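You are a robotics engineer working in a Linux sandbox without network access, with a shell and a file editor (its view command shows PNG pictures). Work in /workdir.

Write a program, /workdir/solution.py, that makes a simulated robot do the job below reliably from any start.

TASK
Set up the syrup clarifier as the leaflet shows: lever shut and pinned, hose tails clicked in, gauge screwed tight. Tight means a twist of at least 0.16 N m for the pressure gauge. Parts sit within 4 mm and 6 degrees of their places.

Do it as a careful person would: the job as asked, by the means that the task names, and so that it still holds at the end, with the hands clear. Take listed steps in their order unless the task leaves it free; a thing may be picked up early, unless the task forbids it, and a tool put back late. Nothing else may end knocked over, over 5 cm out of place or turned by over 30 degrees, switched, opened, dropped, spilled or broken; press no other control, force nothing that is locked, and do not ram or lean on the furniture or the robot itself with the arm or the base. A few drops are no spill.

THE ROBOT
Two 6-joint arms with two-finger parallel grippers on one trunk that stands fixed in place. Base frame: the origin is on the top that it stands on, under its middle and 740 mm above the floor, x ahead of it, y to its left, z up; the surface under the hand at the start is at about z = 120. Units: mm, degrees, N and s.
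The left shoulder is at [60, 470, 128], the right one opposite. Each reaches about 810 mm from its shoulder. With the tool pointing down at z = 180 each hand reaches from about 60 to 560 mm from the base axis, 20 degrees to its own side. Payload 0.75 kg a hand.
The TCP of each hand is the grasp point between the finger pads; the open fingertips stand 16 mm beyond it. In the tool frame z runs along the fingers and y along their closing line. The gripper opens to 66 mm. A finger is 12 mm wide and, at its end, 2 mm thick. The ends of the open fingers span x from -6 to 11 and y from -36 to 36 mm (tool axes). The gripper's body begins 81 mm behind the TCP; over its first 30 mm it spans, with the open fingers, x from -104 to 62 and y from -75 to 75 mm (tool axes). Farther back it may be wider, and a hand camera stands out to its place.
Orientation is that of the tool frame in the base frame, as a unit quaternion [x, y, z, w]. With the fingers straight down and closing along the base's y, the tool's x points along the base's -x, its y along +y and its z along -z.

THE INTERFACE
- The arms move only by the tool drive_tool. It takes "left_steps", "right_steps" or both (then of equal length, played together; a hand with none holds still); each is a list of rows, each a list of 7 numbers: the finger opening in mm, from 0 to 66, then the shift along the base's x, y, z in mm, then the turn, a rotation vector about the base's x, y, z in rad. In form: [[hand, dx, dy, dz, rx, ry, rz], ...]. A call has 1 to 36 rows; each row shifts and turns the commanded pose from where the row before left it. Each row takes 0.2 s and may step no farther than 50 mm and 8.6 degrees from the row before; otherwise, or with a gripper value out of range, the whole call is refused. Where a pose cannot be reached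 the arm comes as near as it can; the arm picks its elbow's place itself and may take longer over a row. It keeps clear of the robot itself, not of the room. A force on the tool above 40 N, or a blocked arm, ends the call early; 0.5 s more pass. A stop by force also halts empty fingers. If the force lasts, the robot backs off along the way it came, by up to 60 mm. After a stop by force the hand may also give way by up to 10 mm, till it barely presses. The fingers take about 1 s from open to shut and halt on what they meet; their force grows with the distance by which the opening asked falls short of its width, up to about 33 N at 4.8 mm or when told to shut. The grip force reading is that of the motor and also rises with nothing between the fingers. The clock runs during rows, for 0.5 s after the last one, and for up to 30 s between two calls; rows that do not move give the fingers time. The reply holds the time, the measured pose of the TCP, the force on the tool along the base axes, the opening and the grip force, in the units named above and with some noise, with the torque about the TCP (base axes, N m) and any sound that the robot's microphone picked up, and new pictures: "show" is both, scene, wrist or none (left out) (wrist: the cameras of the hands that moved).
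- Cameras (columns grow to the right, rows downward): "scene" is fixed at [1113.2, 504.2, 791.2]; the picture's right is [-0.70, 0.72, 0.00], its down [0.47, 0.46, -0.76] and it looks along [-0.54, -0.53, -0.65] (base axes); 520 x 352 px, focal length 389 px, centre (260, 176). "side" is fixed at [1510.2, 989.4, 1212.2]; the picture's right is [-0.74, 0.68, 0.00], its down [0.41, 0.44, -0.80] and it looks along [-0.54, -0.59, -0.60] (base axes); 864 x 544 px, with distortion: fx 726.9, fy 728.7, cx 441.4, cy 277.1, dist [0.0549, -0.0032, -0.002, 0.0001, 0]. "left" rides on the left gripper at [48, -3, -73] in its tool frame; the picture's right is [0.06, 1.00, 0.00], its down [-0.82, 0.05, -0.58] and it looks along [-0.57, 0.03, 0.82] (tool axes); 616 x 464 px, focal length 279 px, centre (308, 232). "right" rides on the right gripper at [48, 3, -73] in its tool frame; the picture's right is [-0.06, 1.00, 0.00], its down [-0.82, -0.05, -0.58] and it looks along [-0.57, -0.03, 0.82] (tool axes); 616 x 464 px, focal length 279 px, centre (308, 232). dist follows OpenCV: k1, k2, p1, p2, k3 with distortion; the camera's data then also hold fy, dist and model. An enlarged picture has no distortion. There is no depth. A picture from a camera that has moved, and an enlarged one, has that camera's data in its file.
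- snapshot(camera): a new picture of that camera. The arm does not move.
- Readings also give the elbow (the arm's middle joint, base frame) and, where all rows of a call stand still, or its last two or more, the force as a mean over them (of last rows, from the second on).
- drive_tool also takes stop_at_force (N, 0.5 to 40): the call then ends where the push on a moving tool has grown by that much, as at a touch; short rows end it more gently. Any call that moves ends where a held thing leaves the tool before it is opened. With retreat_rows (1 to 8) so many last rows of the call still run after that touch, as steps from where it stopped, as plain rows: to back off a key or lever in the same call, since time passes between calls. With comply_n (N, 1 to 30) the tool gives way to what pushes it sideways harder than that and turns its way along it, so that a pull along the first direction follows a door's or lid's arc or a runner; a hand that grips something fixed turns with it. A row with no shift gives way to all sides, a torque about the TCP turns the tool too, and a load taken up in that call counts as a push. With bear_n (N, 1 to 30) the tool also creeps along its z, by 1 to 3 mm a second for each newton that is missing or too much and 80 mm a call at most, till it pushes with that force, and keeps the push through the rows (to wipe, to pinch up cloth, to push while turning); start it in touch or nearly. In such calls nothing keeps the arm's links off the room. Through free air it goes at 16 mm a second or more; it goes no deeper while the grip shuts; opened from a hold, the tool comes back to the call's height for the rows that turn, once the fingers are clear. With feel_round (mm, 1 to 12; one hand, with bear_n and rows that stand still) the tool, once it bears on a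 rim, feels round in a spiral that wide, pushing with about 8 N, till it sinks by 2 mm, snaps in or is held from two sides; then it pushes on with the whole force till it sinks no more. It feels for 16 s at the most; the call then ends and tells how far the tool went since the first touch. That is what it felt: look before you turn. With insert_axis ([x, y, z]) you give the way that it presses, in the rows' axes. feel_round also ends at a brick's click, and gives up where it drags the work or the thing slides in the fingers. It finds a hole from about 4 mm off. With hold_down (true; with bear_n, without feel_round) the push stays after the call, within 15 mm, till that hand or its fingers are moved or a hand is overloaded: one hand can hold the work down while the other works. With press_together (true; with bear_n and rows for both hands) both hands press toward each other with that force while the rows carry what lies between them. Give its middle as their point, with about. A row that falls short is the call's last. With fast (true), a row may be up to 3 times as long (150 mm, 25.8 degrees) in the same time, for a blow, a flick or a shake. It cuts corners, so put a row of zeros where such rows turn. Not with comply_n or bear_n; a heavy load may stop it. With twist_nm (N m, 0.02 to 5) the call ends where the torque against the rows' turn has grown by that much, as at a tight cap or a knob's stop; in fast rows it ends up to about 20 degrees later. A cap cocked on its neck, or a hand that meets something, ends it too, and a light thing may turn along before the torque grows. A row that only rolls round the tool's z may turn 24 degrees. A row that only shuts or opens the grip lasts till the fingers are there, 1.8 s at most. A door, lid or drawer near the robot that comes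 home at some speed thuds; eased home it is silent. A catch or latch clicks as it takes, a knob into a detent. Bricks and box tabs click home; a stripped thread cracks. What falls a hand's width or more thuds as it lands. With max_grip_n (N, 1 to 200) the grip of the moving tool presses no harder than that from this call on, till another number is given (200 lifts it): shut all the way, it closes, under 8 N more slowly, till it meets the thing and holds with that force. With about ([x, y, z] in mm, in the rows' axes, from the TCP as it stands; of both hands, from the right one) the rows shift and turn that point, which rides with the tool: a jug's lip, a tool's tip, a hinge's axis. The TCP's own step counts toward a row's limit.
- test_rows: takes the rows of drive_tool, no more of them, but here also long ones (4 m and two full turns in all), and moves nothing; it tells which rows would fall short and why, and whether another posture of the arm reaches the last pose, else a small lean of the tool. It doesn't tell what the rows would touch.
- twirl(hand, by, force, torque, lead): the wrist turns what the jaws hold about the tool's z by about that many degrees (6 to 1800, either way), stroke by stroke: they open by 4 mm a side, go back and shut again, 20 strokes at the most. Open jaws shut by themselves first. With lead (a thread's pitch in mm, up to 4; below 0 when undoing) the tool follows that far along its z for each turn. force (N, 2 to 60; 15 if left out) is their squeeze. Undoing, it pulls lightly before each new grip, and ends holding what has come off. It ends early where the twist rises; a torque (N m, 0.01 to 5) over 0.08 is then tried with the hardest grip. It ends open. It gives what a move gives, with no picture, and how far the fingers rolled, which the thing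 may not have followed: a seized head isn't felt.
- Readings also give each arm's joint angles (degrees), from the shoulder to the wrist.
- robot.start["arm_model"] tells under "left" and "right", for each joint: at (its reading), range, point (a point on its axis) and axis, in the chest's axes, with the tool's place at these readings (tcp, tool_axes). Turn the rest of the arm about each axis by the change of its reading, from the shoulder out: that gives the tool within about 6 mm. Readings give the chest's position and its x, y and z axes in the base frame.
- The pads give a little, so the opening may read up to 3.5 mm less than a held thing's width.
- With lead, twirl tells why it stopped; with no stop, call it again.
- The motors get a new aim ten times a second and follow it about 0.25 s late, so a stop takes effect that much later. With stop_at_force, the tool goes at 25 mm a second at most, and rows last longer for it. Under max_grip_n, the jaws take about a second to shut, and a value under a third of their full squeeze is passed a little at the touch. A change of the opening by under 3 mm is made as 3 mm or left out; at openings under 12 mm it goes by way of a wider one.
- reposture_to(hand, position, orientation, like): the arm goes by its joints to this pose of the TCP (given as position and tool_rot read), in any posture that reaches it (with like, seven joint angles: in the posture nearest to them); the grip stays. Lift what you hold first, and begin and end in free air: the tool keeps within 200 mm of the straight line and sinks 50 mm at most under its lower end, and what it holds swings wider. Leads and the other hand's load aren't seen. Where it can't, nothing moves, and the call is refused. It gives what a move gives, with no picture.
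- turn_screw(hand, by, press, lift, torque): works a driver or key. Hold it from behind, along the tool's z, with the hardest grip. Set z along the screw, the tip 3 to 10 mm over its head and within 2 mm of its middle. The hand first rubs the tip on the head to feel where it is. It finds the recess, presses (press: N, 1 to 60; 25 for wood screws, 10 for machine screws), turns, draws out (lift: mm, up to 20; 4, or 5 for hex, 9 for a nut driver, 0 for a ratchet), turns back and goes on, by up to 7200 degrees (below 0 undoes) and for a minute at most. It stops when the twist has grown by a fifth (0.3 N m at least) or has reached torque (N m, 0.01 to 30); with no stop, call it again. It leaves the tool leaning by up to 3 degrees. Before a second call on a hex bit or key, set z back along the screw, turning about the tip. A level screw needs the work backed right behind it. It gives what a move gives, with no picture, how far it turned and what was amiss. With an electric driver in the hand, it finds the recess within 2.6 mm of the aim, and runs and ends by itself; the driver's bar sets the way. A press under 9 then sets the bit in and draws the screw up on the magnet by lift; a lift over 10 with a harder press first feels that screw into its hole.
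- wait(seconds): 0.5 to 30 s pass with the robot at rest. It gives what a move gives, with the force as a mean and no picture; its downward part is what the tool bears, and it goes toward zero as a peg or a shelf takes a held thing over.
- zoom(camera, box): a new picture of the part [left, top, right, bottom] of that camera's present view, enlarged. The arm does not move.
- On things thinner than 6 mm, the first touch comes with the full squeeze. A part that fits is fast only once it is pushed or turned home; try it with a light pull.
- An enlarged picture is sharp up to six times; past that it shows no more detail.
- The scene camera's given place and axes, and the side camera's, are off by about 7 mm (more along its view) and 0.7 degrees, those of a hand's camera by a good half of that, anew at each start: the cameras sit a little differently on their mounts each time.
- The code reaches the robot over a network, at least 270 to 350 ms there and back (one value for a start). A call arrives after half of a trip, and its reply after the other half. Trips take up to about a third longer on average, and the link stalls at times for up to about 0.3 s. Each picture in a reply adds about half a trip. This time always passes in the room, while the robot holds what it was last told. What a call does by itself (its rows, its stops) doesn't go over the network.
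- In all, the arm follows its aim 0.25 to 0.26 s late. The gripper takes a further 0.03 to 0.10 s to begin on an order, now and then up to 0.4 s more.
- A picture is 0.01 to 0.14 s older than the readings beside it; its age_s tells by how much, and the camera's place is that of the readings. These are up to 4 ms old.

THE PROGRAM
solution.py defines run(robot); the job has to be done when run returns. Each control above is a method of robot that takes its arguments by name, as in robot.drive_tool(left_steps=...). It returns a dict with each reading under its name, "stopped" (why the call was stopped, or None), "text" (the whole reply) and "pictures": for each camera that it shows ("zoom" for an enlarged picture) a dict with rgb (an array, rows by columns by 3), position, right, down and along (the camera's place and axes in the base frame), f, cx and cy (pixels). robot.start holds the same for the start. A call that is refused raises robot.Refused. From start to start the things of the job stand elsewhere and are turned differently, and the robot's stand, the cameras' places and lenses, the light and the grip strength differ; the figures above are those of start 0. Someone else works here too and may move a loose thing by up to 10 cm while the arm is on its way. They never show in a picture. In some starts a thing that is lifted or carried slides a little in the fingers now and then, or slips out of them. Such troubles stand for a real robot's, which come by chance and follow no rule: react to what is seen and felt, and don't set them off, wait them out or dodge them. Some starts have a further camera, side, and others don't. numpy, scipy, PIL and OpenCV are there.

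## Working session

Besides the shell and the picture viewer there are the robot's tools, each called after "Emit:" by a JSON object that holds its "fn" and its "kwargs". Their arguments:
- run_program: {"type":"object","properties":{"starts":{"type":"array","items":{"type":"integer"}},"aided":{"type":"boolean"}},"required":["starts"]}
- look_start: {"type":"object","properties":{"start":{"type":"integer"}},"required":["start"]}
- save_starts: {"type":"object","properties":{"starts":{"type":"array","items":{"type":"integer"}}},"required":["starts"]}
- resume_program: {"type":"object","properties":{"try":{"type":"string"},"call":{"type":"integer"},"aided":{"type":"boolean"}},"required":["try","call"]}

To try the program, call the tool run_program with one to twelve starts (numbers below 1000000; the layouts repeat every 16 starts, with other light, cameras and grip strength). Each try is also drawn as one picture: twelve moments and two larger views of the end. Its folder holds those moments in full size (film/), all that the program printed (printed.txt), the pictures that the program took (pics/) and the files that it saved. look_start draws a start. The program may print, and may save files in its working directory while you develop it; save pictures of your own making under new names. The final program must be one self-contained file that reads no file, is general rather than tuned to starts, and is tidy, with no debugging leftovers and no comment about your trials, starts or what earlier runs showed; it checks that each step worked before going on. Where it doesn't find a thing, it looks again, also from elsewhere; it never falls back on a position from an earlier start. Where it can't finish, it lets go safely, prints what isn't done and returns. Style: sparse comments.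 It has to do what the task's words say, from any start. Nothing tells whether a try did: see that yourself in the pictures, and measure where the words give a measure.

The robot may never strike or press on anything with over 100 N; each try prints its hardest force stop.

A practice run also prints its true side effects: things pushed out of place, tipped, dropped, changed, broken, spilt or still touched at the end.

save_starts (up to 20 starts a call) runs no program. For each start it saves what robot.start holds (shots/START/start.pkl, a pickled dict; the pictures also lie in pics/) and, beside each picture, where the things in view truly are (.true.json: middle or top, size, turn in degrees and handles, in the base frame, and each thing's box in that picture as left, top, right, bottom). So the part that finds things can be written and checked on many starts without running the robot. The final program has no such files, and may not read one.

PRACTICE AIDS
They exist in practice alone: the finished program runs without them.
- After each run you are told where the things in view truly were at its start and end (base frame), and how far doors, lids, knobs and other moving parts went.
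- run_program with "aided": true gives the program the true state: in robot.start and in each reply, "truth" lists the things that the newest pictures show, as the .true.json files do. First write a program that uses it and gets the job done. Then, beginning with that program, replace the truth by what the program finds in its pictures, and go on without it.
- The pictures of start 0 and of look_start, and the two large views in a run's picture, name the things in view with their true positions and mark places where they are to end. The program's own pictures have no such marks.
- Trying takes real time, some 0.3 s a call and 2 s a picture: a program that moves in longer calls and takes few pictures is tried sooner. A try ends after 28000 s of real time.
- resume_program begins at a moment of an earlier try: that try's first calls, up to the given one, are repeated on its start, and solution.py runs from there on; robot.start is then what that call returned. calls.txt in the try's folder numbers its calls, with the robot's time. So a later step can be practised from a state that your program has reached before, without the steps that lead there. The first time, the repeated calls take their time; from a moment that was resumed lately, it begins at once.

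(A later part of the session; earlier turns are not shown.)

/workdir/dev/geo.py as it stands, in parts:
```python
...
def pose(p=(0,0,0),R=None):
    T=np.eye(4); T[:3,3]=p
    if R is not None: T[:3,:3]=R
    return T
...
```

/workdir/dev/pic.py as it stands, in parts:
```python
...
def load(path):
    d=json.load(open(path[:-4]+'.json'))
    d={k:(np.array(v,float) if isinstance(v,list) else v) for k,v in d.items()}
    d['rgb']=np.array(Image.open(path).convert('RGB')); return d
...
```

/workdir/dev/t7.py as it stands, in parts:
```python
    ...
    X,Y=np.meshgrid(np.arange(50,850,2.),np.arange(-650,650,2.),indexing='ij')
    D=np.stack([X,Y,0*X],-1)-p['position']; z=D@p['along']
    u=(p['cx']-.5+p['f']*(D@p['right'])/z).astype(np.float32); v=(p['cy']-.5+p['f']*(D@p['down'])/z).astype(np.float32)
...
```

View /workdir/pics/m.png

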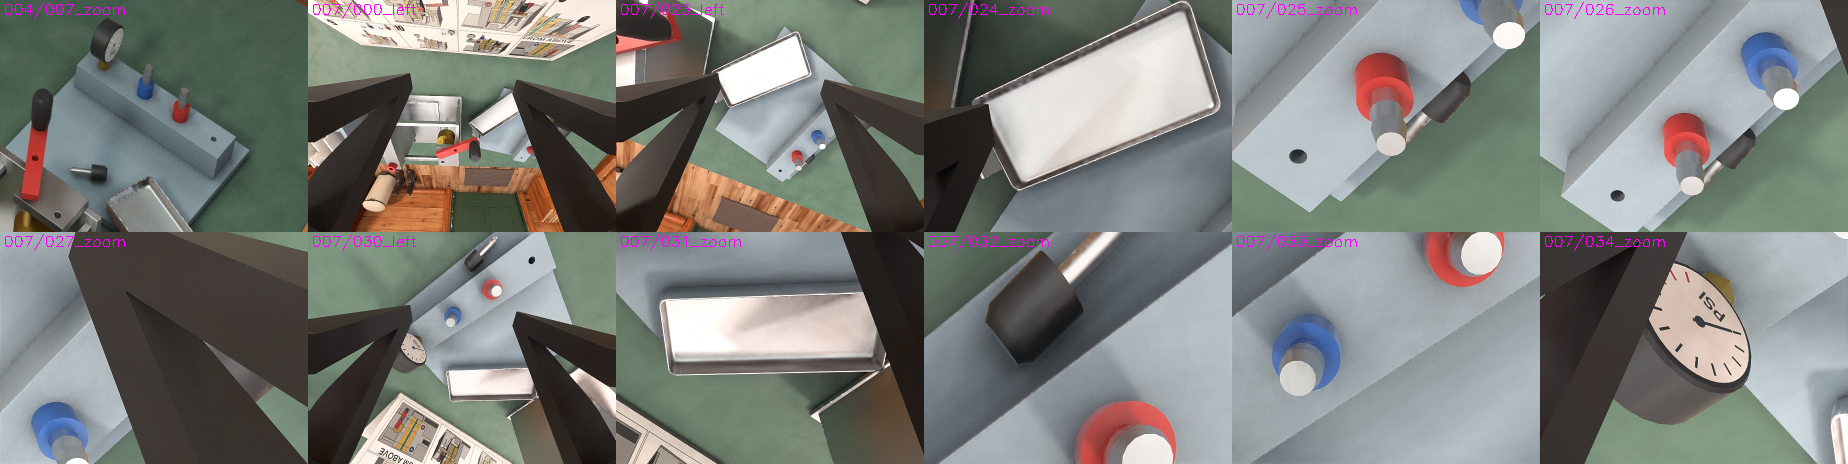

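```bash
mkdir -p /workdir/src; cd /workdir; cat > src/a_geometry.py <<'EOF'
"""Sets up the syrup clarifier: pan, plate stack, lever, pin, hose tails and gauge."""
import itertools

import cv2
import numpy as np
from scipy.spatial.transform import Rotation

# ---------------------------------------------------------------- poses (mm, degrees)


def turn(axis, degrees):
    c, s = np.cos(np.radians(degrees)), np.sin(np.radians(degrees))
    i, j = (axis + 1) % 3, (axis + 2) % 3
    T = np.eye(4)
    T[i, i], T[i, j], T[j, i], T[j, j] = c, -s, s, c
    return T


def rx(degrees):
    return turn(0, degrees)


def ry(degrees):
    return turn(1, degrees)


def rz(degrees):
    return turn(2, degrees)


def at(x=0.0, y=0.0, z=0.0):
    T = np.eye(4)
    T[:3, 3] = x, y, z
    return T


def flat(x, y, yaw):
    return at(x, y) @ rz(yaw)


def inv(T):
    U = np.eye(4)
    U[:3, :3] = T[:3, :3].T
    U[:3, 3] = -U[:3, :3] @ T[:3, 3]
    return U


def apply(T, points):
    return np.asarray(points, float) @ T[:3, :3].T + T[:3, 3]


def twist(x):
    T = at(*x[:3])
    T[:3, :3] = cv2.Rodrigues(np.radians(np.array(x[3:], float)))[0]
    return T


def untwist(T):
    return np.r_[T[:3, 3], Rotation.from_matrix(T[:3, :3]).as_rotvec(degrees=True)]


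def wrap(degrees):
    return (degrees + 180) % 360 - 180


def bearing(v):
    return np.degrees(np.arctan2(v[1], v[0]))


def yaw_of(T):
    return bearing(T[:3, 0])


def tilt_of(T):
    return np.degrees(np.arccos(np.clip(T[2, 2], -1, 1)))


def norm(v):
    return np.linalg.norm(v, axis=-1)


def between(A, B, s):
    x = untwist(inv(A) @ B)
    return A @ twist(x * s)


def leaning(azimuth, tilt, roll=0.0):
    """Fingers down, leant toward the azimuth; with roll 0 the camera is on the lower side."""
    return rz(azimuth) @ ry(180 - tilt) @ rz(roll)


# ---------------------------------------------------------------- shapes


class Piece:
    """A convex solid between two polygons, or only the mouth of a hole."""

    def __init__(self, low, high, colour=None, smooth=False, solid=True):
        self.low, self.high, self.colour, self.smooth, self.solid = low, high, colour, smooth, solid

    def moved(self, T):
        return Piece(apply(T, self.low), apply(T, self.high), self.colour, self.smooth, self.solid)


def moved(T, pieces):
    return [p.moved(T) for p in pieces]


def prism(outline, z0, z1, colour=None, top=None, **kind):
    lift = lambda xy, z: np.c_[np.array(xy, float), np.full(len(xy), float(z))]
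    return Piece(lift(outline, z0), lift(outline if top is None else top, z1), colour, **kind)


def rectangle(x0, x1, y0, y1):
    return [(x0, y0), (x1, y0), (x1, y1), (x0, y1)]


def box(x0, x1, y0, y1, z0, z1, colour=None):
    return prism(rectangle(x0, x1, y0, y1), z0, z1, colour)


def rod(x, y, radius, z0, z1, colour=None, top=None, solid=True):
    a = np.arange(24) * np.pi / 12
    ring = np.c_[np.cos(a), np.sin(a)]
    return prism(ring * radius + (x, y), z0, z1, colour, ring * (top or radius) + (x, y), smooth=True, solid=solid)


def hole(x, y, radius, z):
    return rod(x, y, radius, z - 1, z, solid=False)


class Shape:
    """Pieces with points along their edges, for fitting to pictures and for clearance."""
    SIDES = 14

    def __init__(self, pieces, step=2.5):
        self.pieces = pieces
        edges, planes = [], []
        for p in pieces:
            low2, high2 = np.roll(p.low, -1, 0), np.roll(p.high, -1, 0)
            side = np.cross(low2 - p.low, p.high - p.low)
            side /= norm(side)[:, None]
            up = np.cross(p.high[1] - p.high[0], p.high[2] - p.high[1])
            up = np.tile(up / norm(up), (len(side), 1))
            no = np.zeros((len(side), 1))
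            edges.append(np.c_[p.high, high2, side, up, no, no + p.solid])
            if p.solid:
                edges.append(np.c_[p.low, low2, side, -up, no, no + 1])
                edges.append(np.c_[p.low, p.high, side, np.roll(side, 1, 0), no + p.smooth, no + 1])
                k = 2 if len(side) > 12 else 1
                out = np.cross(np.roll(p.low, -k, 0) - p.low, p.high - p.low)[::k]
                out = np.r_[out / norm(out)[:, None], up[:1], -up[:1]]
                faces = np.c_[out, (out * np.r_[p.low[::k], p.high[:1], p.low[:1]]).sum(1)]
                planes.append(faces[np.arange(self.SIDES) % len(faces)])
        self.planes = np.concatenate(planes).astype(np.float32)
        edges = np.concatenate(edges)
        span = edges[:, 3:6] - edges[:, :3]
        count = np.maximum(1, np.round(norm(span) / step)).astype(int)
        e, span = np.repeat(edges, count, 0), np.repeat(span, count, 0)
        points = e[:, :3] + span * np.concatenate([(np.arange(n) + 0.5) / n for n in count])[:, None]
        a, b, smooth = e[:, 6:9], e[:, 9:12], e[:, 12] > 0
        in1, in2, in3 = (self.distance(points + 0.4 * v) < 0 for v in (a - b, b - a, a + b))
        keep = np.where(smooth, ~in3, (~in1 & ~in2) | ((in1 ^ in2) & in3)) | (e[:, 13] == 0)
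        self.points, self.along = points[keep], (span / norm(span)[:, None])[keep]
        self.face1, self.face2, self.smooth = a[keep], b[keep], smooth[keep]
        self.skin = self.points[np.unique((self.points // 5).astype(int), axis=0, return_index=True)[1]]
        self.low, self.high = points.min(0), points.max(0)
        self.middle, self.radius = (self.low + self.high) / 2, norm(self.high - self.low) / 2

    def distance(self, points):
        d = points.astype(np.float32) @ self.planes[:, :3].T - self.planes[:, 3]
        return d.reshape(len(points), len(self.planes) // self.SIDES, self.SIDES).max(2).min(1)

    def hides(self, eye, points, margin):
        room = self.planes[:, 3] + np.float32(margin) - self.planes[:, :3] @ eye.astype(np.float32)
        rate = (points - eye).astype(np.float32) @ self.planes[:, :3].T
        rate[np.abs(rate) < 1e-6] = 1e-6
        t = (room / rate).reshape(len(points), len(self.planes) // self.SIDES, self.SIDES)
        enters = (rate < 0).reshape(t.shape)
        return (np.where(enters, t, 0).max(2) < np.minimum(np.where(enters, 1, t).min(2), 1)).any(1)

    def visible(self, eye):
        f1, f2 = (((eye - self.points) * f).sum(1) > 0 for f in (self.face1, self.face2))
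        i = np.flatnonzero(np.where(self.smooth, f1 ^ f2, f1 | f2))
        return i[~self.hides(eye, self.points[i], -0.4)]


def clearance(shape, T, others, limit=25.0):
    """The least gap between a shape and the table or the others, up to the limit."""
    least = min(limit, apply(T, shape.skin)[:, 2].min())
    for other, U in others:
        V = inv(U) @ T
        if norm(apply(V, shape.middle) - other.middle) > shape.radius + other.radius + least:
            continue
        for a, b, W in ((shape, other, V), (other, shape, inv(V))):
            points = apply(W, a.skin)
            near = max(least, 0)
            points = points[((points > b.low - near) & (points < b.high + near)).all(1)]
            if len(points):
                least = min(least, b.distance(points).min())
    return float(least)


EOF
cat > src/b_things.py <<'EOF'
# ---------------------------------------------------------------- the things of the job
# The press: origin under the head's inner face, x from head to cam, y from front to back.

PRESS_MIDDLE = (24.0, -12.5, 0.0)
PIVOT, PIN_HOLE = (104.7, 0.0), (104.7, -36.2)
LEVER_OPEN, LEVER_SHUT, KNOB = 30.0, -90.0, 79.8
SOCKETS = {'red': (-16.4, -50.3), 'blue': (-16.4, 50.3)}
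PORT = (-68.5, 0.0)
PRESS = Shape([
    box(-95, 143, -100, 75, 0, 5.2), box(-32, 0, -68, 68, 5.2, 129.4), box(-86, -32, -16.5, 16.5, 103.5, 129.4),
    *(rod(x, y, 10.5, 129.4, 142, colour) for colour, (x, y) in SOCKETS.items()),
    *(hole(x, y, 5.1, 142) for x, y in SOCKETS.values()),
    rod(*PORT, 9.5, 129.4, 139.7, 'yellow'), hole(*PORT, 5.5, 139.7),
    box(134.8, 142.3, -68, 68, 5.2, 117.2), box(94.3, 142.3, -50.2, 14, 118.3, 127.8), hole(*PIN_HOLE, 3.7, 127.8),
    box(0, 134.8, 54.3, 61.7, 94.5, 107), box(0, 134.8, -61.7, -54.3, 94.5, 107),
    rod(*PIVOT, 5, 5.2, 67.7), rod(*PIVOT, 4, 91.7, 118.3),
    prism([(81.2, -49.3), (81.2, 54), (73.6, 54), (73.6, -34.2), (80.2, -49.3)], 5.2, 11.2),
    box(0, 81.2, 54, 59, 5.2, 11.2), box(-90.4, -5.2, -95.4, -77.7, 5.2, 5.65)])
LEVER = Shape([box(-8.8, 88.6, -9, 9, 131.3, 139, 'red'), hole(36.2, 0, 3.7, 139), rod(0, -8, 22, 67.7, 91.7),
               rod(KNOB, 0, 9.1, 139, 168, top=11.2), rod(KNOB, 0, 11.2, 168, 172.4, top=7)])

# The plates: origin at the middle of the top edge, x across the thickness.
PLATE_KINDS = {'pad': (2, 0, 'white'), 'frame': (8, -29, 'yellow'), 'ribbed': (5, 29, 'green'), 'end': (7, 0, None)}
RACKED = ['pad'] * 4 + ['frame', 'frame', 'ribbed', 'end']
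STACK = ['pad', 'frame', 'pad', 'ribbed', 'pad', 'frame', 'pad', 'end']
RACK_TOP, PRESS_TOP = 119.0, 129.6


def plate_pieces(half, tab, colour):
    body = prism([(-40.6, -100), (40.6, -100), (50, -90.6), (50, 0), (-50, 0), (-50, -90.6)], -half, half, colour)
    upright = [body, box(-70, 70, -22.5, -10, -half, half, colour), box(tab - 11, tab + 11, 0, 22, -half, half, colour)]
    return moved(rz(90) @ rx(90), upright)


def rack_slot(i):
    return at(118.8 - 33.6 * i, 0, RACK_TOP)


PLATES = {kind: Shape(plate_pieces(*size)) for kind, size in PLATE_KINDS.items()}
RACK = Shape([box(-150, 150, -78.5, 78.5, 0, 6),
              box(140.3, 146.5, -65.8, 65.8, 6, 96.5), box(-146.5, -140.3, -65.8, 65.8, 6, 96.5),
              box(-140.3, 140.3, 54, 61.5, 84, 96.1), box(-140.3, 140.3, -61.5, -54, 84, 96.1)])

# The tray: origin under the middle of its block, y toward the gauge.
TRAY = Shape([box(-146, 38.6, -111, 111, 0, 11), box(-20, 20, -101, 101, 11, 41.3), hole(0, -82.8, 3.3, 41.3)])
TRAY_SEATS = {'red': at(0, -35.4, 41.3), 'blue': at(0, 15, 41.3), 'gauge': at(0, 75, 41.3)}

# Tails, gauge and pin: origin where they come to rest on their seat, z up their axis.
TAILS = {colour: Shape([rod(0, 0, 4.5, -11, 0), rod(0, 0, 9.6, 0, 14.4, colour), rod(0, 0, 5, 14.4, 24, top=5.6),
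                        rod(0, 0, 5.6, 24, 35.5, top=4.4)], 1.5) for colour in SOCKETS}
GAUGE = Shape([rod(0, 0, 4.5, -8, 0), rod(0, 0, 6.5, 0, 15, 'yellow'),
               rod(0, 0, 20.5, -10, 10, 'black').moved(at(z=34.5) @ rx(90))], 1.5)
PIN = Shape([rod(0, 0, 2, -26, -21, top=3), rod(0, 0, 3, -21, 0), rod(0, 0, 8, 0, 16, 'black')], 1.0)


def hand_shape(width):
    pieces = [prism([(-20, -75), (20, -75), (33, -20), (33, 20), (20, 75), (-20, 75), (-33, 20), (-33, -20)], -102, -77),
              box(-55, 20, -16, 16, -135, -102), rod(0, 0, 36, -235, -130),
              box(-105, -55, -22, 22, -130, -84), box(30, 63, -11, 11, -89, -69)]
    finger = [prism(rectangle(-26, 22, 6.5, 28), -52, 16, top=rectangle(-1.5, 8.5, 0, 1.8)), box(-28, 24, 6.5, 28, -77, -52)]
    return Shape(pieces + both_fingers(finger, width), 3.0)


def both_fingers(finger, width):
    one = moved(at(y=width / 2), finger)
    return one + [Piece(p.low[::-1] * (1, -1, 1), p.high[::-1] * (1, -1, 1)) for p in one]


def finger_ends(width):
    finger = prism(rectangle(-16.1, 16.5, 4, 20.2), -25, 16, top=rectangle(-1.5, 8.55, 0, 1.75))
    return Shape(both_fingers([finger], width), 1.0)


EOF
cat > src/c_vision.py <<'EOF'
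# ---------------------------------------------------------------- pictures


class View:
    """A picture with the pose of its camera."""

    def __init__(self, camera, picture):
        self.camera, self.rgb = camera, np.asarray(picture['rgb'])
        self.image = cv2.GaussianBlur(self.rgb.astype(np.float32), (0, 0), 0.7)
        self.image *= np.clip(120 / self.image.mean(), 0.8, 2.0)
        self.f, self.centre = picture['f'], np.array([picture['cx'], picture['cy']]) - 0.5
        self.size = np.array(self.rgb.shape[1::-1])
        self.given = at(*picture['position'])
        axes = np.stack([picture['right'], picture['down'], picture['along']], 1)
        self.given[:3, :3] = Rotation.from_matrix(axes).as_matrix()
        self.pose, self.hands = self.given, []

    def project(self, points):
        X = apply(inv(self.pose), points)
        return X[..., :2] / np.maximum(X[..., 2:], 1) * self.f + self.centre

    def shows(self, points, others=()):
        u = self.project(points)
        ok = ((u > 3) & (u < self.size - 4)).all(1)
        for shape, T, margin in [(*o, 0.8) for o in self.hands] + [(*o, -0.4) for o in others]:
            if ok.any():
                U = inv(T)
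                ok[ok] = ~shape.hides(apply(U, self.pose[:3, 3]), apply(U, points[ok]), margin)
        return ok

    def outline(self, shape, T, others=()):
        """The shape's edge points that this view shows, with their pixels and normals."""
        i = shape.visible(apply(inv(T), self.pose[:3, 3]))
        i = i[self.shows(apply(T, shape.points[i]), others)]
        points = apply(T, shape.points[i])
        u = self.project(points)
        t = self.project(apply(T, shape.points[i] + 0.1 * shape.along[i])) - u
        ok = norm(t) * norm(points - self.pose[:3, 3]) / self.f > 0.02
        t = t[ok] / norm(t[ok])[:, None]
        return i[ok], u[ok], np.c_[-t[:, 1], t[:, 0]]

    def edges(self, u, normal, radius):
        """For each pixel, how far along its normal the likeliest edge lies, and its weight."""
        step = 0.5 if radius < 8 else 1.0
        s = np.arange(-radius - 1, radius + 1.01, step)
        profile = 0
        for k in (-1.5, 0, 1.5):
            grid = (u[:, None] + normal[:, None] * s[:, None] + normal[:, None, ::-1] * (k, -k)).astype(np.float32)
            profile = profile + cv2.remap(self.image, grid, None, cv2.INTER_LINEAR, borderMode=cv2.BORDER_REPLICATE)
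        k = int(1 / step)
        s, g = s[k:-k], norm(profile[:, 2 * k:] - profile[:, :-2 * k]) / 3
        peak = np.zeros(g.shape, bool)
        peak[:, 1:-1] = (g[:, 1:-1] >= g[:, :-2]) & (g[:, 1:-1] > g[:, 2:])
        score = np.where(peak & (g > 10), g / (g + 25) * np.exp(-0.5 * (s / (0.6 * radius)) ** 2), 0)
        i, j = np.arange(len(u)), np.clip(score.argmax(1), 1, len(s) - 2)
        a, b, c = g[i, j - 1], g[i, j], g[i, j + 1]
        offset = s[j] + step * np.clip(0.5 * (a - c) / np.minimum(a - 2 * b + c, -1e-6), -0.5, 0.5)
        return offset, np.where(score[i, j] > 0, b / (b + 25), 0)

    def slopes(self, T, points, normal):
        """How each point moves along its normal under a small twist of the shape."""
        V = inv(self.pose) @ T
        X = apply(V, points)
        g = (np.c_[normal, -(normal * X[:, :2]).sum(1) / X[:, 2]] * self.f / X[:, 2:]) @ V[:3, :3]
        return np.c_[g, np.radians(np.cross(points, g))]

    def level(self, z, xs, ys):
        """The picture laid on the plane at height z."""
        X, Y = np.meshgrid(xs, ys, indexing='ij')
        u = self.project(np.stack([X, Y, np.full(X.shape, z)], -1)).astype(np.float32)
        return cv2.remap(self.image, u, None, cv2.INTER_LINEAR, borderMode=cv2.BORDER_REPLICATE)


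def colour_score(image, colour):
    r, g, b = np.moveaxis(image, -1, 0)
    total = r + g + b + 30
    score = {'red': lambda: ((r - np.maximum(g, b)) / total - 0.15) / 0.15,
             'blue': lambda: ((b - np.maximum(r, g)) / total - 0.08) / 0.12,
             'yellow': lambda: ((np.minimum(r, g) - b) / total - 0.1) / 0.1,
             'green': lambda: ((g - np.maximum(r, b)) / total - 0.06) / 0.08,
             'white': lambda: (image.min(-1) / (image.max(-1) + 10) - 0.7) / 0.12 * (total > 360),
             'black': lambda: (110 - image.max(-1)) / 45}[colour]()
    return np.clip(score, 0, 1).astype(np.float32)


def edge_scores(image):
    """How clearly an edge of each of twelve directions passes each pixel."""
    gx, gy = (cv2.Sobel(image, cv2.CV_32F, *d) / 4 for d in ((1, 0), (0, 1)))
    a, b, c = (gx * gx).sum(2), (gy * gy).sum(2), (gx * gy).sum(2)
    strength, angle = np.sqrt(a + b), 0.5 * np.arctan2(2 * c, a - b)
    scores = []
    for k in range(12):
        e = (strength / (strength + 25) * np.abs(np.cos(angle - k * np.pi / 12)) ** 16).astype(np.float32)
        e = cv2.GaussianBlur(cv2.dilate(e, np.ones((3, 3))), (0, 0), 1.0)
        scores.append(e - 0.7 * cv2.GaussianBlur(e, (0, 0), 6))
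    return scores


def direction_bin(nx, ny):
    return np.round(np.arctan2(ny, nx) / (np.pi / 12)).astype(int) % 12


def some(indices, count):
    return np.random.RandomState(0).permutation(indices)[:count]


def search(shape, views, region, heights=(0,), cell=2.0, count=1, yaws=range(0, 360, 4)):
    """The likeliest upright poses in the region (x0, x1, y0, y1), by top edges and colours."""
    top = (np.abs(shape.along[:, 2]) < 0.1) & (shape.face1[:, 2] + shape.face2[:, 2] > 0.5)
    top = some(np.flatnonzero(top), 250)
    marks = {}
    for p in shape.pieces:
        if p.colour:
            corners = np.r_[p.low, p.high]
            corners = corners[corners[:, 2] > corners[:, 2].max() - 1.5]
            marks.setdefault(p.colour, []).extend(0.5 * (corners[::1 + len(corners) // 6] + corners.mean(0)))
    pad = int(norm(shape.points[:, :2]).max() / cell) + 2
    xs, ys = (np.arange(a - pad * cell, b + pad * cell, cell) for a, b in (region[:2], region[2:]))
    nx, ny = len(xs) - 2 * pad, len(ys) - 2 * pad
    maps = {}

    def layer(z, kind):
        z = 3 * round(z / 3)
        if (z, kind) not in maps:
            images = [v.level(z, xs, ys) for v in views]
            if isinstance(kind, str):
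                maps[z, kind] = np.mean([cv2.blur(colour_score(i, kind), (3, 3)) for i in images], 0)
            else:
                for k, e in enumerate(np.mean([edge_scores(i) for i in images], 0)):
                    maps[z, k] = e
        return maps[z, kind]

    found = []
    for height, yaw in itertools.product(heights, yaws):
        T = at(z=height) @ rz(yaw)
        along = shape.along[top] @ T[:3, :3].T
        groups = [(shape.points[top], direction_bin(along[:, 0], -along[:, 1]), 3.0 / len(top))]
        groups += [(m, [c] * len(m), 1.0 / len(m) / len(marks)) for c, m in marks.items()]
        score = np.zeros((nx, ny), np.float32)
        for points, kinds, weight in groups:
            part = np.zeros_like(score)
            for (x, y, z), kind in zip(apply(T, points), kinds):
                i, j = pad + round(x / cell), pad + round(y / cell)
                part += layer(z, kind)[i:i + nx, j:j + ny]
            score += weight * part
        i, j = np.unravel_index(score.argmax(), score.shape)
        found.append((float(score[i, j]), at(xs[i + pad], ys[j + pad]) @ T))
    best = []
    for score, T in sorted(found, key=lambda f: -f[0]):
        if len(best) < count and all(norm(untwist(inv(U) @ T)) > 20 for _, U in best):
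            best.append((score, T))
    return best


def align(shape, T, view, spread, others=(), reach=40):
    """A first match in one view, by sliding the outline over the picture."""
    i, u, normal = view.outline(shape, T, others)
    if len(i) < 12:
        return T
    k = some(len(i), 400)
    i, u, bins = i[k], u[k], direction_bin(normal[k, 0], normal[k, 1])
    maps = [np.pad(e, reach + 80) for e in edge_scores(view.image)]
    best = (-np.inf, u)
    for angle, scale in itertools.product((-4, -2, 0, 2, 4), (0.95, 1, 1.05)):
        v = (u - u.mean(0)) @ rz(angle)[:2, :2].T * scale + u.mean(0)
        corners = v.round().astype(int) + 80
        score = sum(maps[b][y:y + 2 * reach + 1, x:x + 2 * reach + 1] for (x, y), b in zip(corners, bins))
        y, x = np.unravel_index(score.argmax(), score.shape)
        if score[y, x] > best[0]:
            best = score[y, x], v + (x - reach, y - reach)
    start = T
    for _ in range(4):
        miss = (best[1] - view.project(apply(T, shape.points[i]))).T.ravel()
        J = np.concatenate([view.slopes(T, shape.points[i], np.tile(e, (len(i), 1))) for e in np.eye(2)])
        prior = np.linalg.inv(spread)
        T = T @ twist(np.linalg.solve(J.T @ J / len(J) + prior, J.T @ miss / len(J) - prior @ untwist(inv(start) @ T)))
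    return T


def fit(shape, T, views, spread, others=(), radii=(8, 6, 4, 3, 2.5)):
    """Refines a pose by the edges in the views. Gives it, the information on it, and the share of edges met."""
    start, prior = T, np.linalg.inv(spread)
    for radius in radii:
        rows = []
        for view in views:
            i, u, normal = view.outline(shape, T, others)
            if len(i):
                rows.append(np.c_[view.slopes(T, shape.points[i], normal), np.stack(view.edges(u, normal, radius), 1)])
        if sum(map(len, rows)) < 12:
            return start, np.zeros((6, 6)), 0.0
        rows = np.concatenate(rows)
        J, miss, weight = rows[:, :6], rows[:, 6], rows[:, 7] / radius ** 2 * 2
        x, sofar = np.zeros(6), untwist(inv(start) @ T)
        for _ in range(5):
            w = weight / (1 + ((miss - J @ x) / (0.3 * radius)) ** 2) ** 2
            information = J.T @ (J * w[:, None])
            x = np.linalg.solve(information + prior, J.T @ (w * miss) - prior @ sofar)
        T = T @ twist(x)
    return T, information, float(np.mean((np.abs(miss - J @ x) < 0.4 * radii[-1]) & (weight > 0)))


def spread_of(*deviations):
    return np.diag(np.square(np.array(deviations, float)))


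EOF
cat > dev/build.py <<'EOF'
import glob
s=''.join(open(f).read() for f in sorted(glob.glob('/workdir/src/*.py')))
open('/workdir/dev/lib.py','w').write(s.rstrip()+'\n')
EOF
cat > dev/t10.py <<'EOF'
from lib import *
import pickle,json,glob,time
np.set_printoptions(suppress=True,linewidth=200,precision=1)
P=Shape(PRESS.pieces+moved(at(*PIVOT)@rz(LEVER_OPEN),LEVER.pieces))
R=Shape(RACK.pieces+[p for i,k in enumerate(RACKED) for p in moved(rack_slot(i),PLATES[k].pieces)])
Tr=Shape(TRAY.pieces+[p for c in SOCKETS for p in moved(TRAY_SEATS[c],TAILS[c].pieces)]+moved(TRAY_SEATS['gauge'],GAUGE.pieces))
def truth(s):
    T={}
    for f in sorted(glob.glob(f'shots/{s}/pics/*.true.json')):
        d=json.load(open(f)); d=d if isinstance(d,list) else d.get('things',d)
        for t in d: T.setdefault(t['name'],t)
    return T
if __name__=='__main__':
  for s in range(16):
    d=pickle.load(open(f'shots/{s}/start.pkl','rb')); v=View('scene',d['pictures']['scene']); T=truth(s); t0=time.time(); o=''
    for sh,reg,name,off in ((P,(350,700,-220,180),'syrup clarifier',(24,-12.5,71)),(R,(350,700,-520,-150),'end plate',(118.8-7*33.6,0,80)),(Tr,(330,720,150,520),'pressure gauge',(0,75,65))):
        b=search(sh,[v],reg,cell=2.5,count=2)
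        e=apply(b[0][1],off)-T[name]['centre']
        o+=f" | {b[0][0]:.2f} {b[1][0]:.2f} {e[:2]} {wrap(yaw_of(b[0][1])-T[name]['yaw']):.0f}"
    print(s,o,round(time.time()-t0,1))
EOF
python3 dev/build.py; python3 dev/t10.py
```

```text
0  | 1.34 0.58 [0.8 8.5] -2 | 1.08 0.85 [-4.1 19.7] -2 | 1.08 0.66 [8.7 7.2] -3 1.6
1  | 1.28 0.74 [10.6 13.7] 0 | 1.08 0.87 [19.9 20.7] 2 | 1.12 0.69 [ 9.  14.9] 0 1.5
2  | 1.75 0.65 [-18.7  10.5] -1 | 1.53 1.02 [-10.8  12.4] 2 | 1.06 0.94 [-21.1  16.3] -2 1.6
3  | 1.32 0.54 [27.4 12.1] -1 | 1.36 1.02 [33.4 19.7] -2 | 1.08 0.56 [27.4 14.8] -1 1.5
4  | 1.13 0.59 [-21.3  -3.6] -2 | 1.12 1.01 [-18.3   0.2] 0 | 0.92 0.60 [-12.1  20.3] -6 1.5
5  | 1.26 0.56 [-7.2  5.5] -1 | 1.04 0.83 [-0.1  8.7] 1 | 1.06 0.58 [-4.5  8.6] 1 1.5
6  | 1.28 0.55 [ -4.4 -15.4] 0 | 1.05 0.80 [  0.1 -15.3] 1 | 1.23 0.67 [ -7.5 -15.1] 2 1.5
7  | 1.24 0.61 [-6.2  7. ] 1 | 1.19 0.89 [-6.2  9.2] -2 | 1.20 0.73 [-6.   9.4] 0 1.5
8  | 1.31 0.57 [-14.3   5. ] 1 | 1.62 1.05 [-6.8  1.9] 3 | 0.88 0.73 [-22.5   9.9] 2 1.5
9  | 1.46 0.64 [-5.9 -7.1] -1 | 1.63 1.14 [-11.1  -2.8] -2 | 0.93 0.72 [ -0.1 -12.7] -6 1.5
10  | 1.45 0.71 [-8.9 -9.3] 2 | 1.22 0.86 [ 4.7 -6.8] 3 | 1.27 0.78 [-11.9  -8.5] 1 1.6
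11  | 1.28 0.82 [-8.5 -3. ] 0 | 1.59 1.31 [-6.7  0.2] -2 | 0.82 0.78 [-15.5   1.1] 2 1.6
12  | 1.66 0.65 [ 8.4 -3.2] 0 | 1.53 1.05 [ 3.1 -3.8] -2 | 1.31 0.70 [21.4 -1.2] -3 1.8
13  | 1.33 0.64 [-6.8  7.9] -1 | 1.12 0.88 [-10.7  13.2] -2 | 1.12 0.69 [ 3.  11.9] -2 1.6
14  | 1.41 0.57 [-24.7 -17.7] 1 | 1.18 0.92 [-15.9 -20.3] 2 | 1.12 0.70 [-19.6  -2.2] -2 1.5
15  | 0.97 0.56 [10.  13.8] 0 | 1.05 0.83 [12.1 24.7] -1 | 1.03 0.66 [16.5 16.9] -3 1.6
```

```bash
cd /workdir; python3 - <<'EOF'
import pickle
d=pickle.load(open('shots/0/start.pkl','rb'))
for h in ('left','right'):
    m=d['arm_model'][h]
    print([(j['at'],j['range']) for j in (m['joints'] if 'joints' in m else [])] or m)
print([k for k in d])
EOF
cat runs/009_start0/calls.txt | cut -c1-150 | head -12; tail -3 runs/009_start0/calls.txt | cut -c1-200
```

```text
{'at': [51.63, 16.24, 0.0, 60.93, -0.02, 103.67, 51.37], 'range': [[-175.0, 175.0], [-104.0, 70.0], [0.0, 0.0], [2.0, 178.0], [-175.0, 175.0], [-105.0, 126.0], [-175.0, 175.0]], 'point': [[60.0, 470.0, -48.0], [60.0, 470.0, 0.0], [60.0, 470.0, 0.0], [147.6, 359.4, 271.4], [268.6, 206.5, 315.8], [329.1, 130.1, 338.0], [328.2, 131.3, 233.3]], 'axis': [[0.0, 0.0, -1.0], [0.7841, 0.6207, 0.0], [0.0, 0.0, 0.0], [0.7841, 0.6207, 0.0], [-0.6052, 0.7645, -0.2221], [0.784, 0.6207, 0.0003], [0.0088, -0.0116, 0.9999]], 'slides': [False, False, False, False, False, False, False], 'tcp': [327.4, 132.4, 138.3], 'tool_axes': [[-1.0, 0.0037, 0.008], [0.0038, 0.9999, 0.0116], [-0.008, 0.0116, -0.9999]]}
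{'at': [-42.43, 2.17, 0.0, 82.16, -0.12, 97.2, -42.27], 'range': [[-175.0, 175.0], [-104.0, 70.0], [0.0, 0.0], [2.0, 178.0], [-175.0, 175.0], [-105.0, 126.0], [-175.0, 175.0]], 'point': [[60.0, -470.0, -48.0], [60.0, -470.0, 0.0], [60.0, -470.0, 0.0], [112.3, -517.8, 297.6], [259.2, -652.1, 317.3], [332.7, -719.2, 327.2], [330.5, -717.5, 222.5]], 'axis': [[0.0, 0.0, 1.0], [0.6746, 0.7382, 0.0], [0.0, 0.0, 0.0], [0.6746, 0.7382, 0.0], [0.7345, -0.6713, 0.0989], [0.6748, 0.738, -0.0022], [-0.0211, 0.0164, -0.9996]], 'slides': [False, False, False, False, False, False, False], 'tcp': [328.5, -715.9, 127.6], 'tool_axes': [[-0.9998, 0.0036, 0.0204], [0.004, 0.9999, 0.0163], [-0.0203, 0.0163, -0.9997]]}
['stopped', 'text', 't', 'left_position', 'left_tool_rot', 'left_ft_force', 'left_moment', 'left_width', 'left_finger_force', 'left_joint angles', 'left_elbow', 'right_position', 'right_tool_rot', 'right_ft_force', 'right_moment', 'right_width', 'right_finger_force', 'right_joint angles', 'right_elbow', 'chest position', 'chest axes', 'pictures', 'arm_model']
1 2.3 s drive_tool
2 5.0 s drive_tool
3 9.0 s drive_tool
4 11.7 s drive_tool
5 14.5 s drive_tool
6 15.1 s snapshot
7 17.3 s drive_tool
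8 17.6 s snapshot
9 19.8 s drive_tool
10 20.1 s snapshot
11 22.3 s drive_tool
12 22.6 s snapshot
21 38.7 s drive_tool
22 40.8 s drive_tool
23 41.1 s snapshot
```

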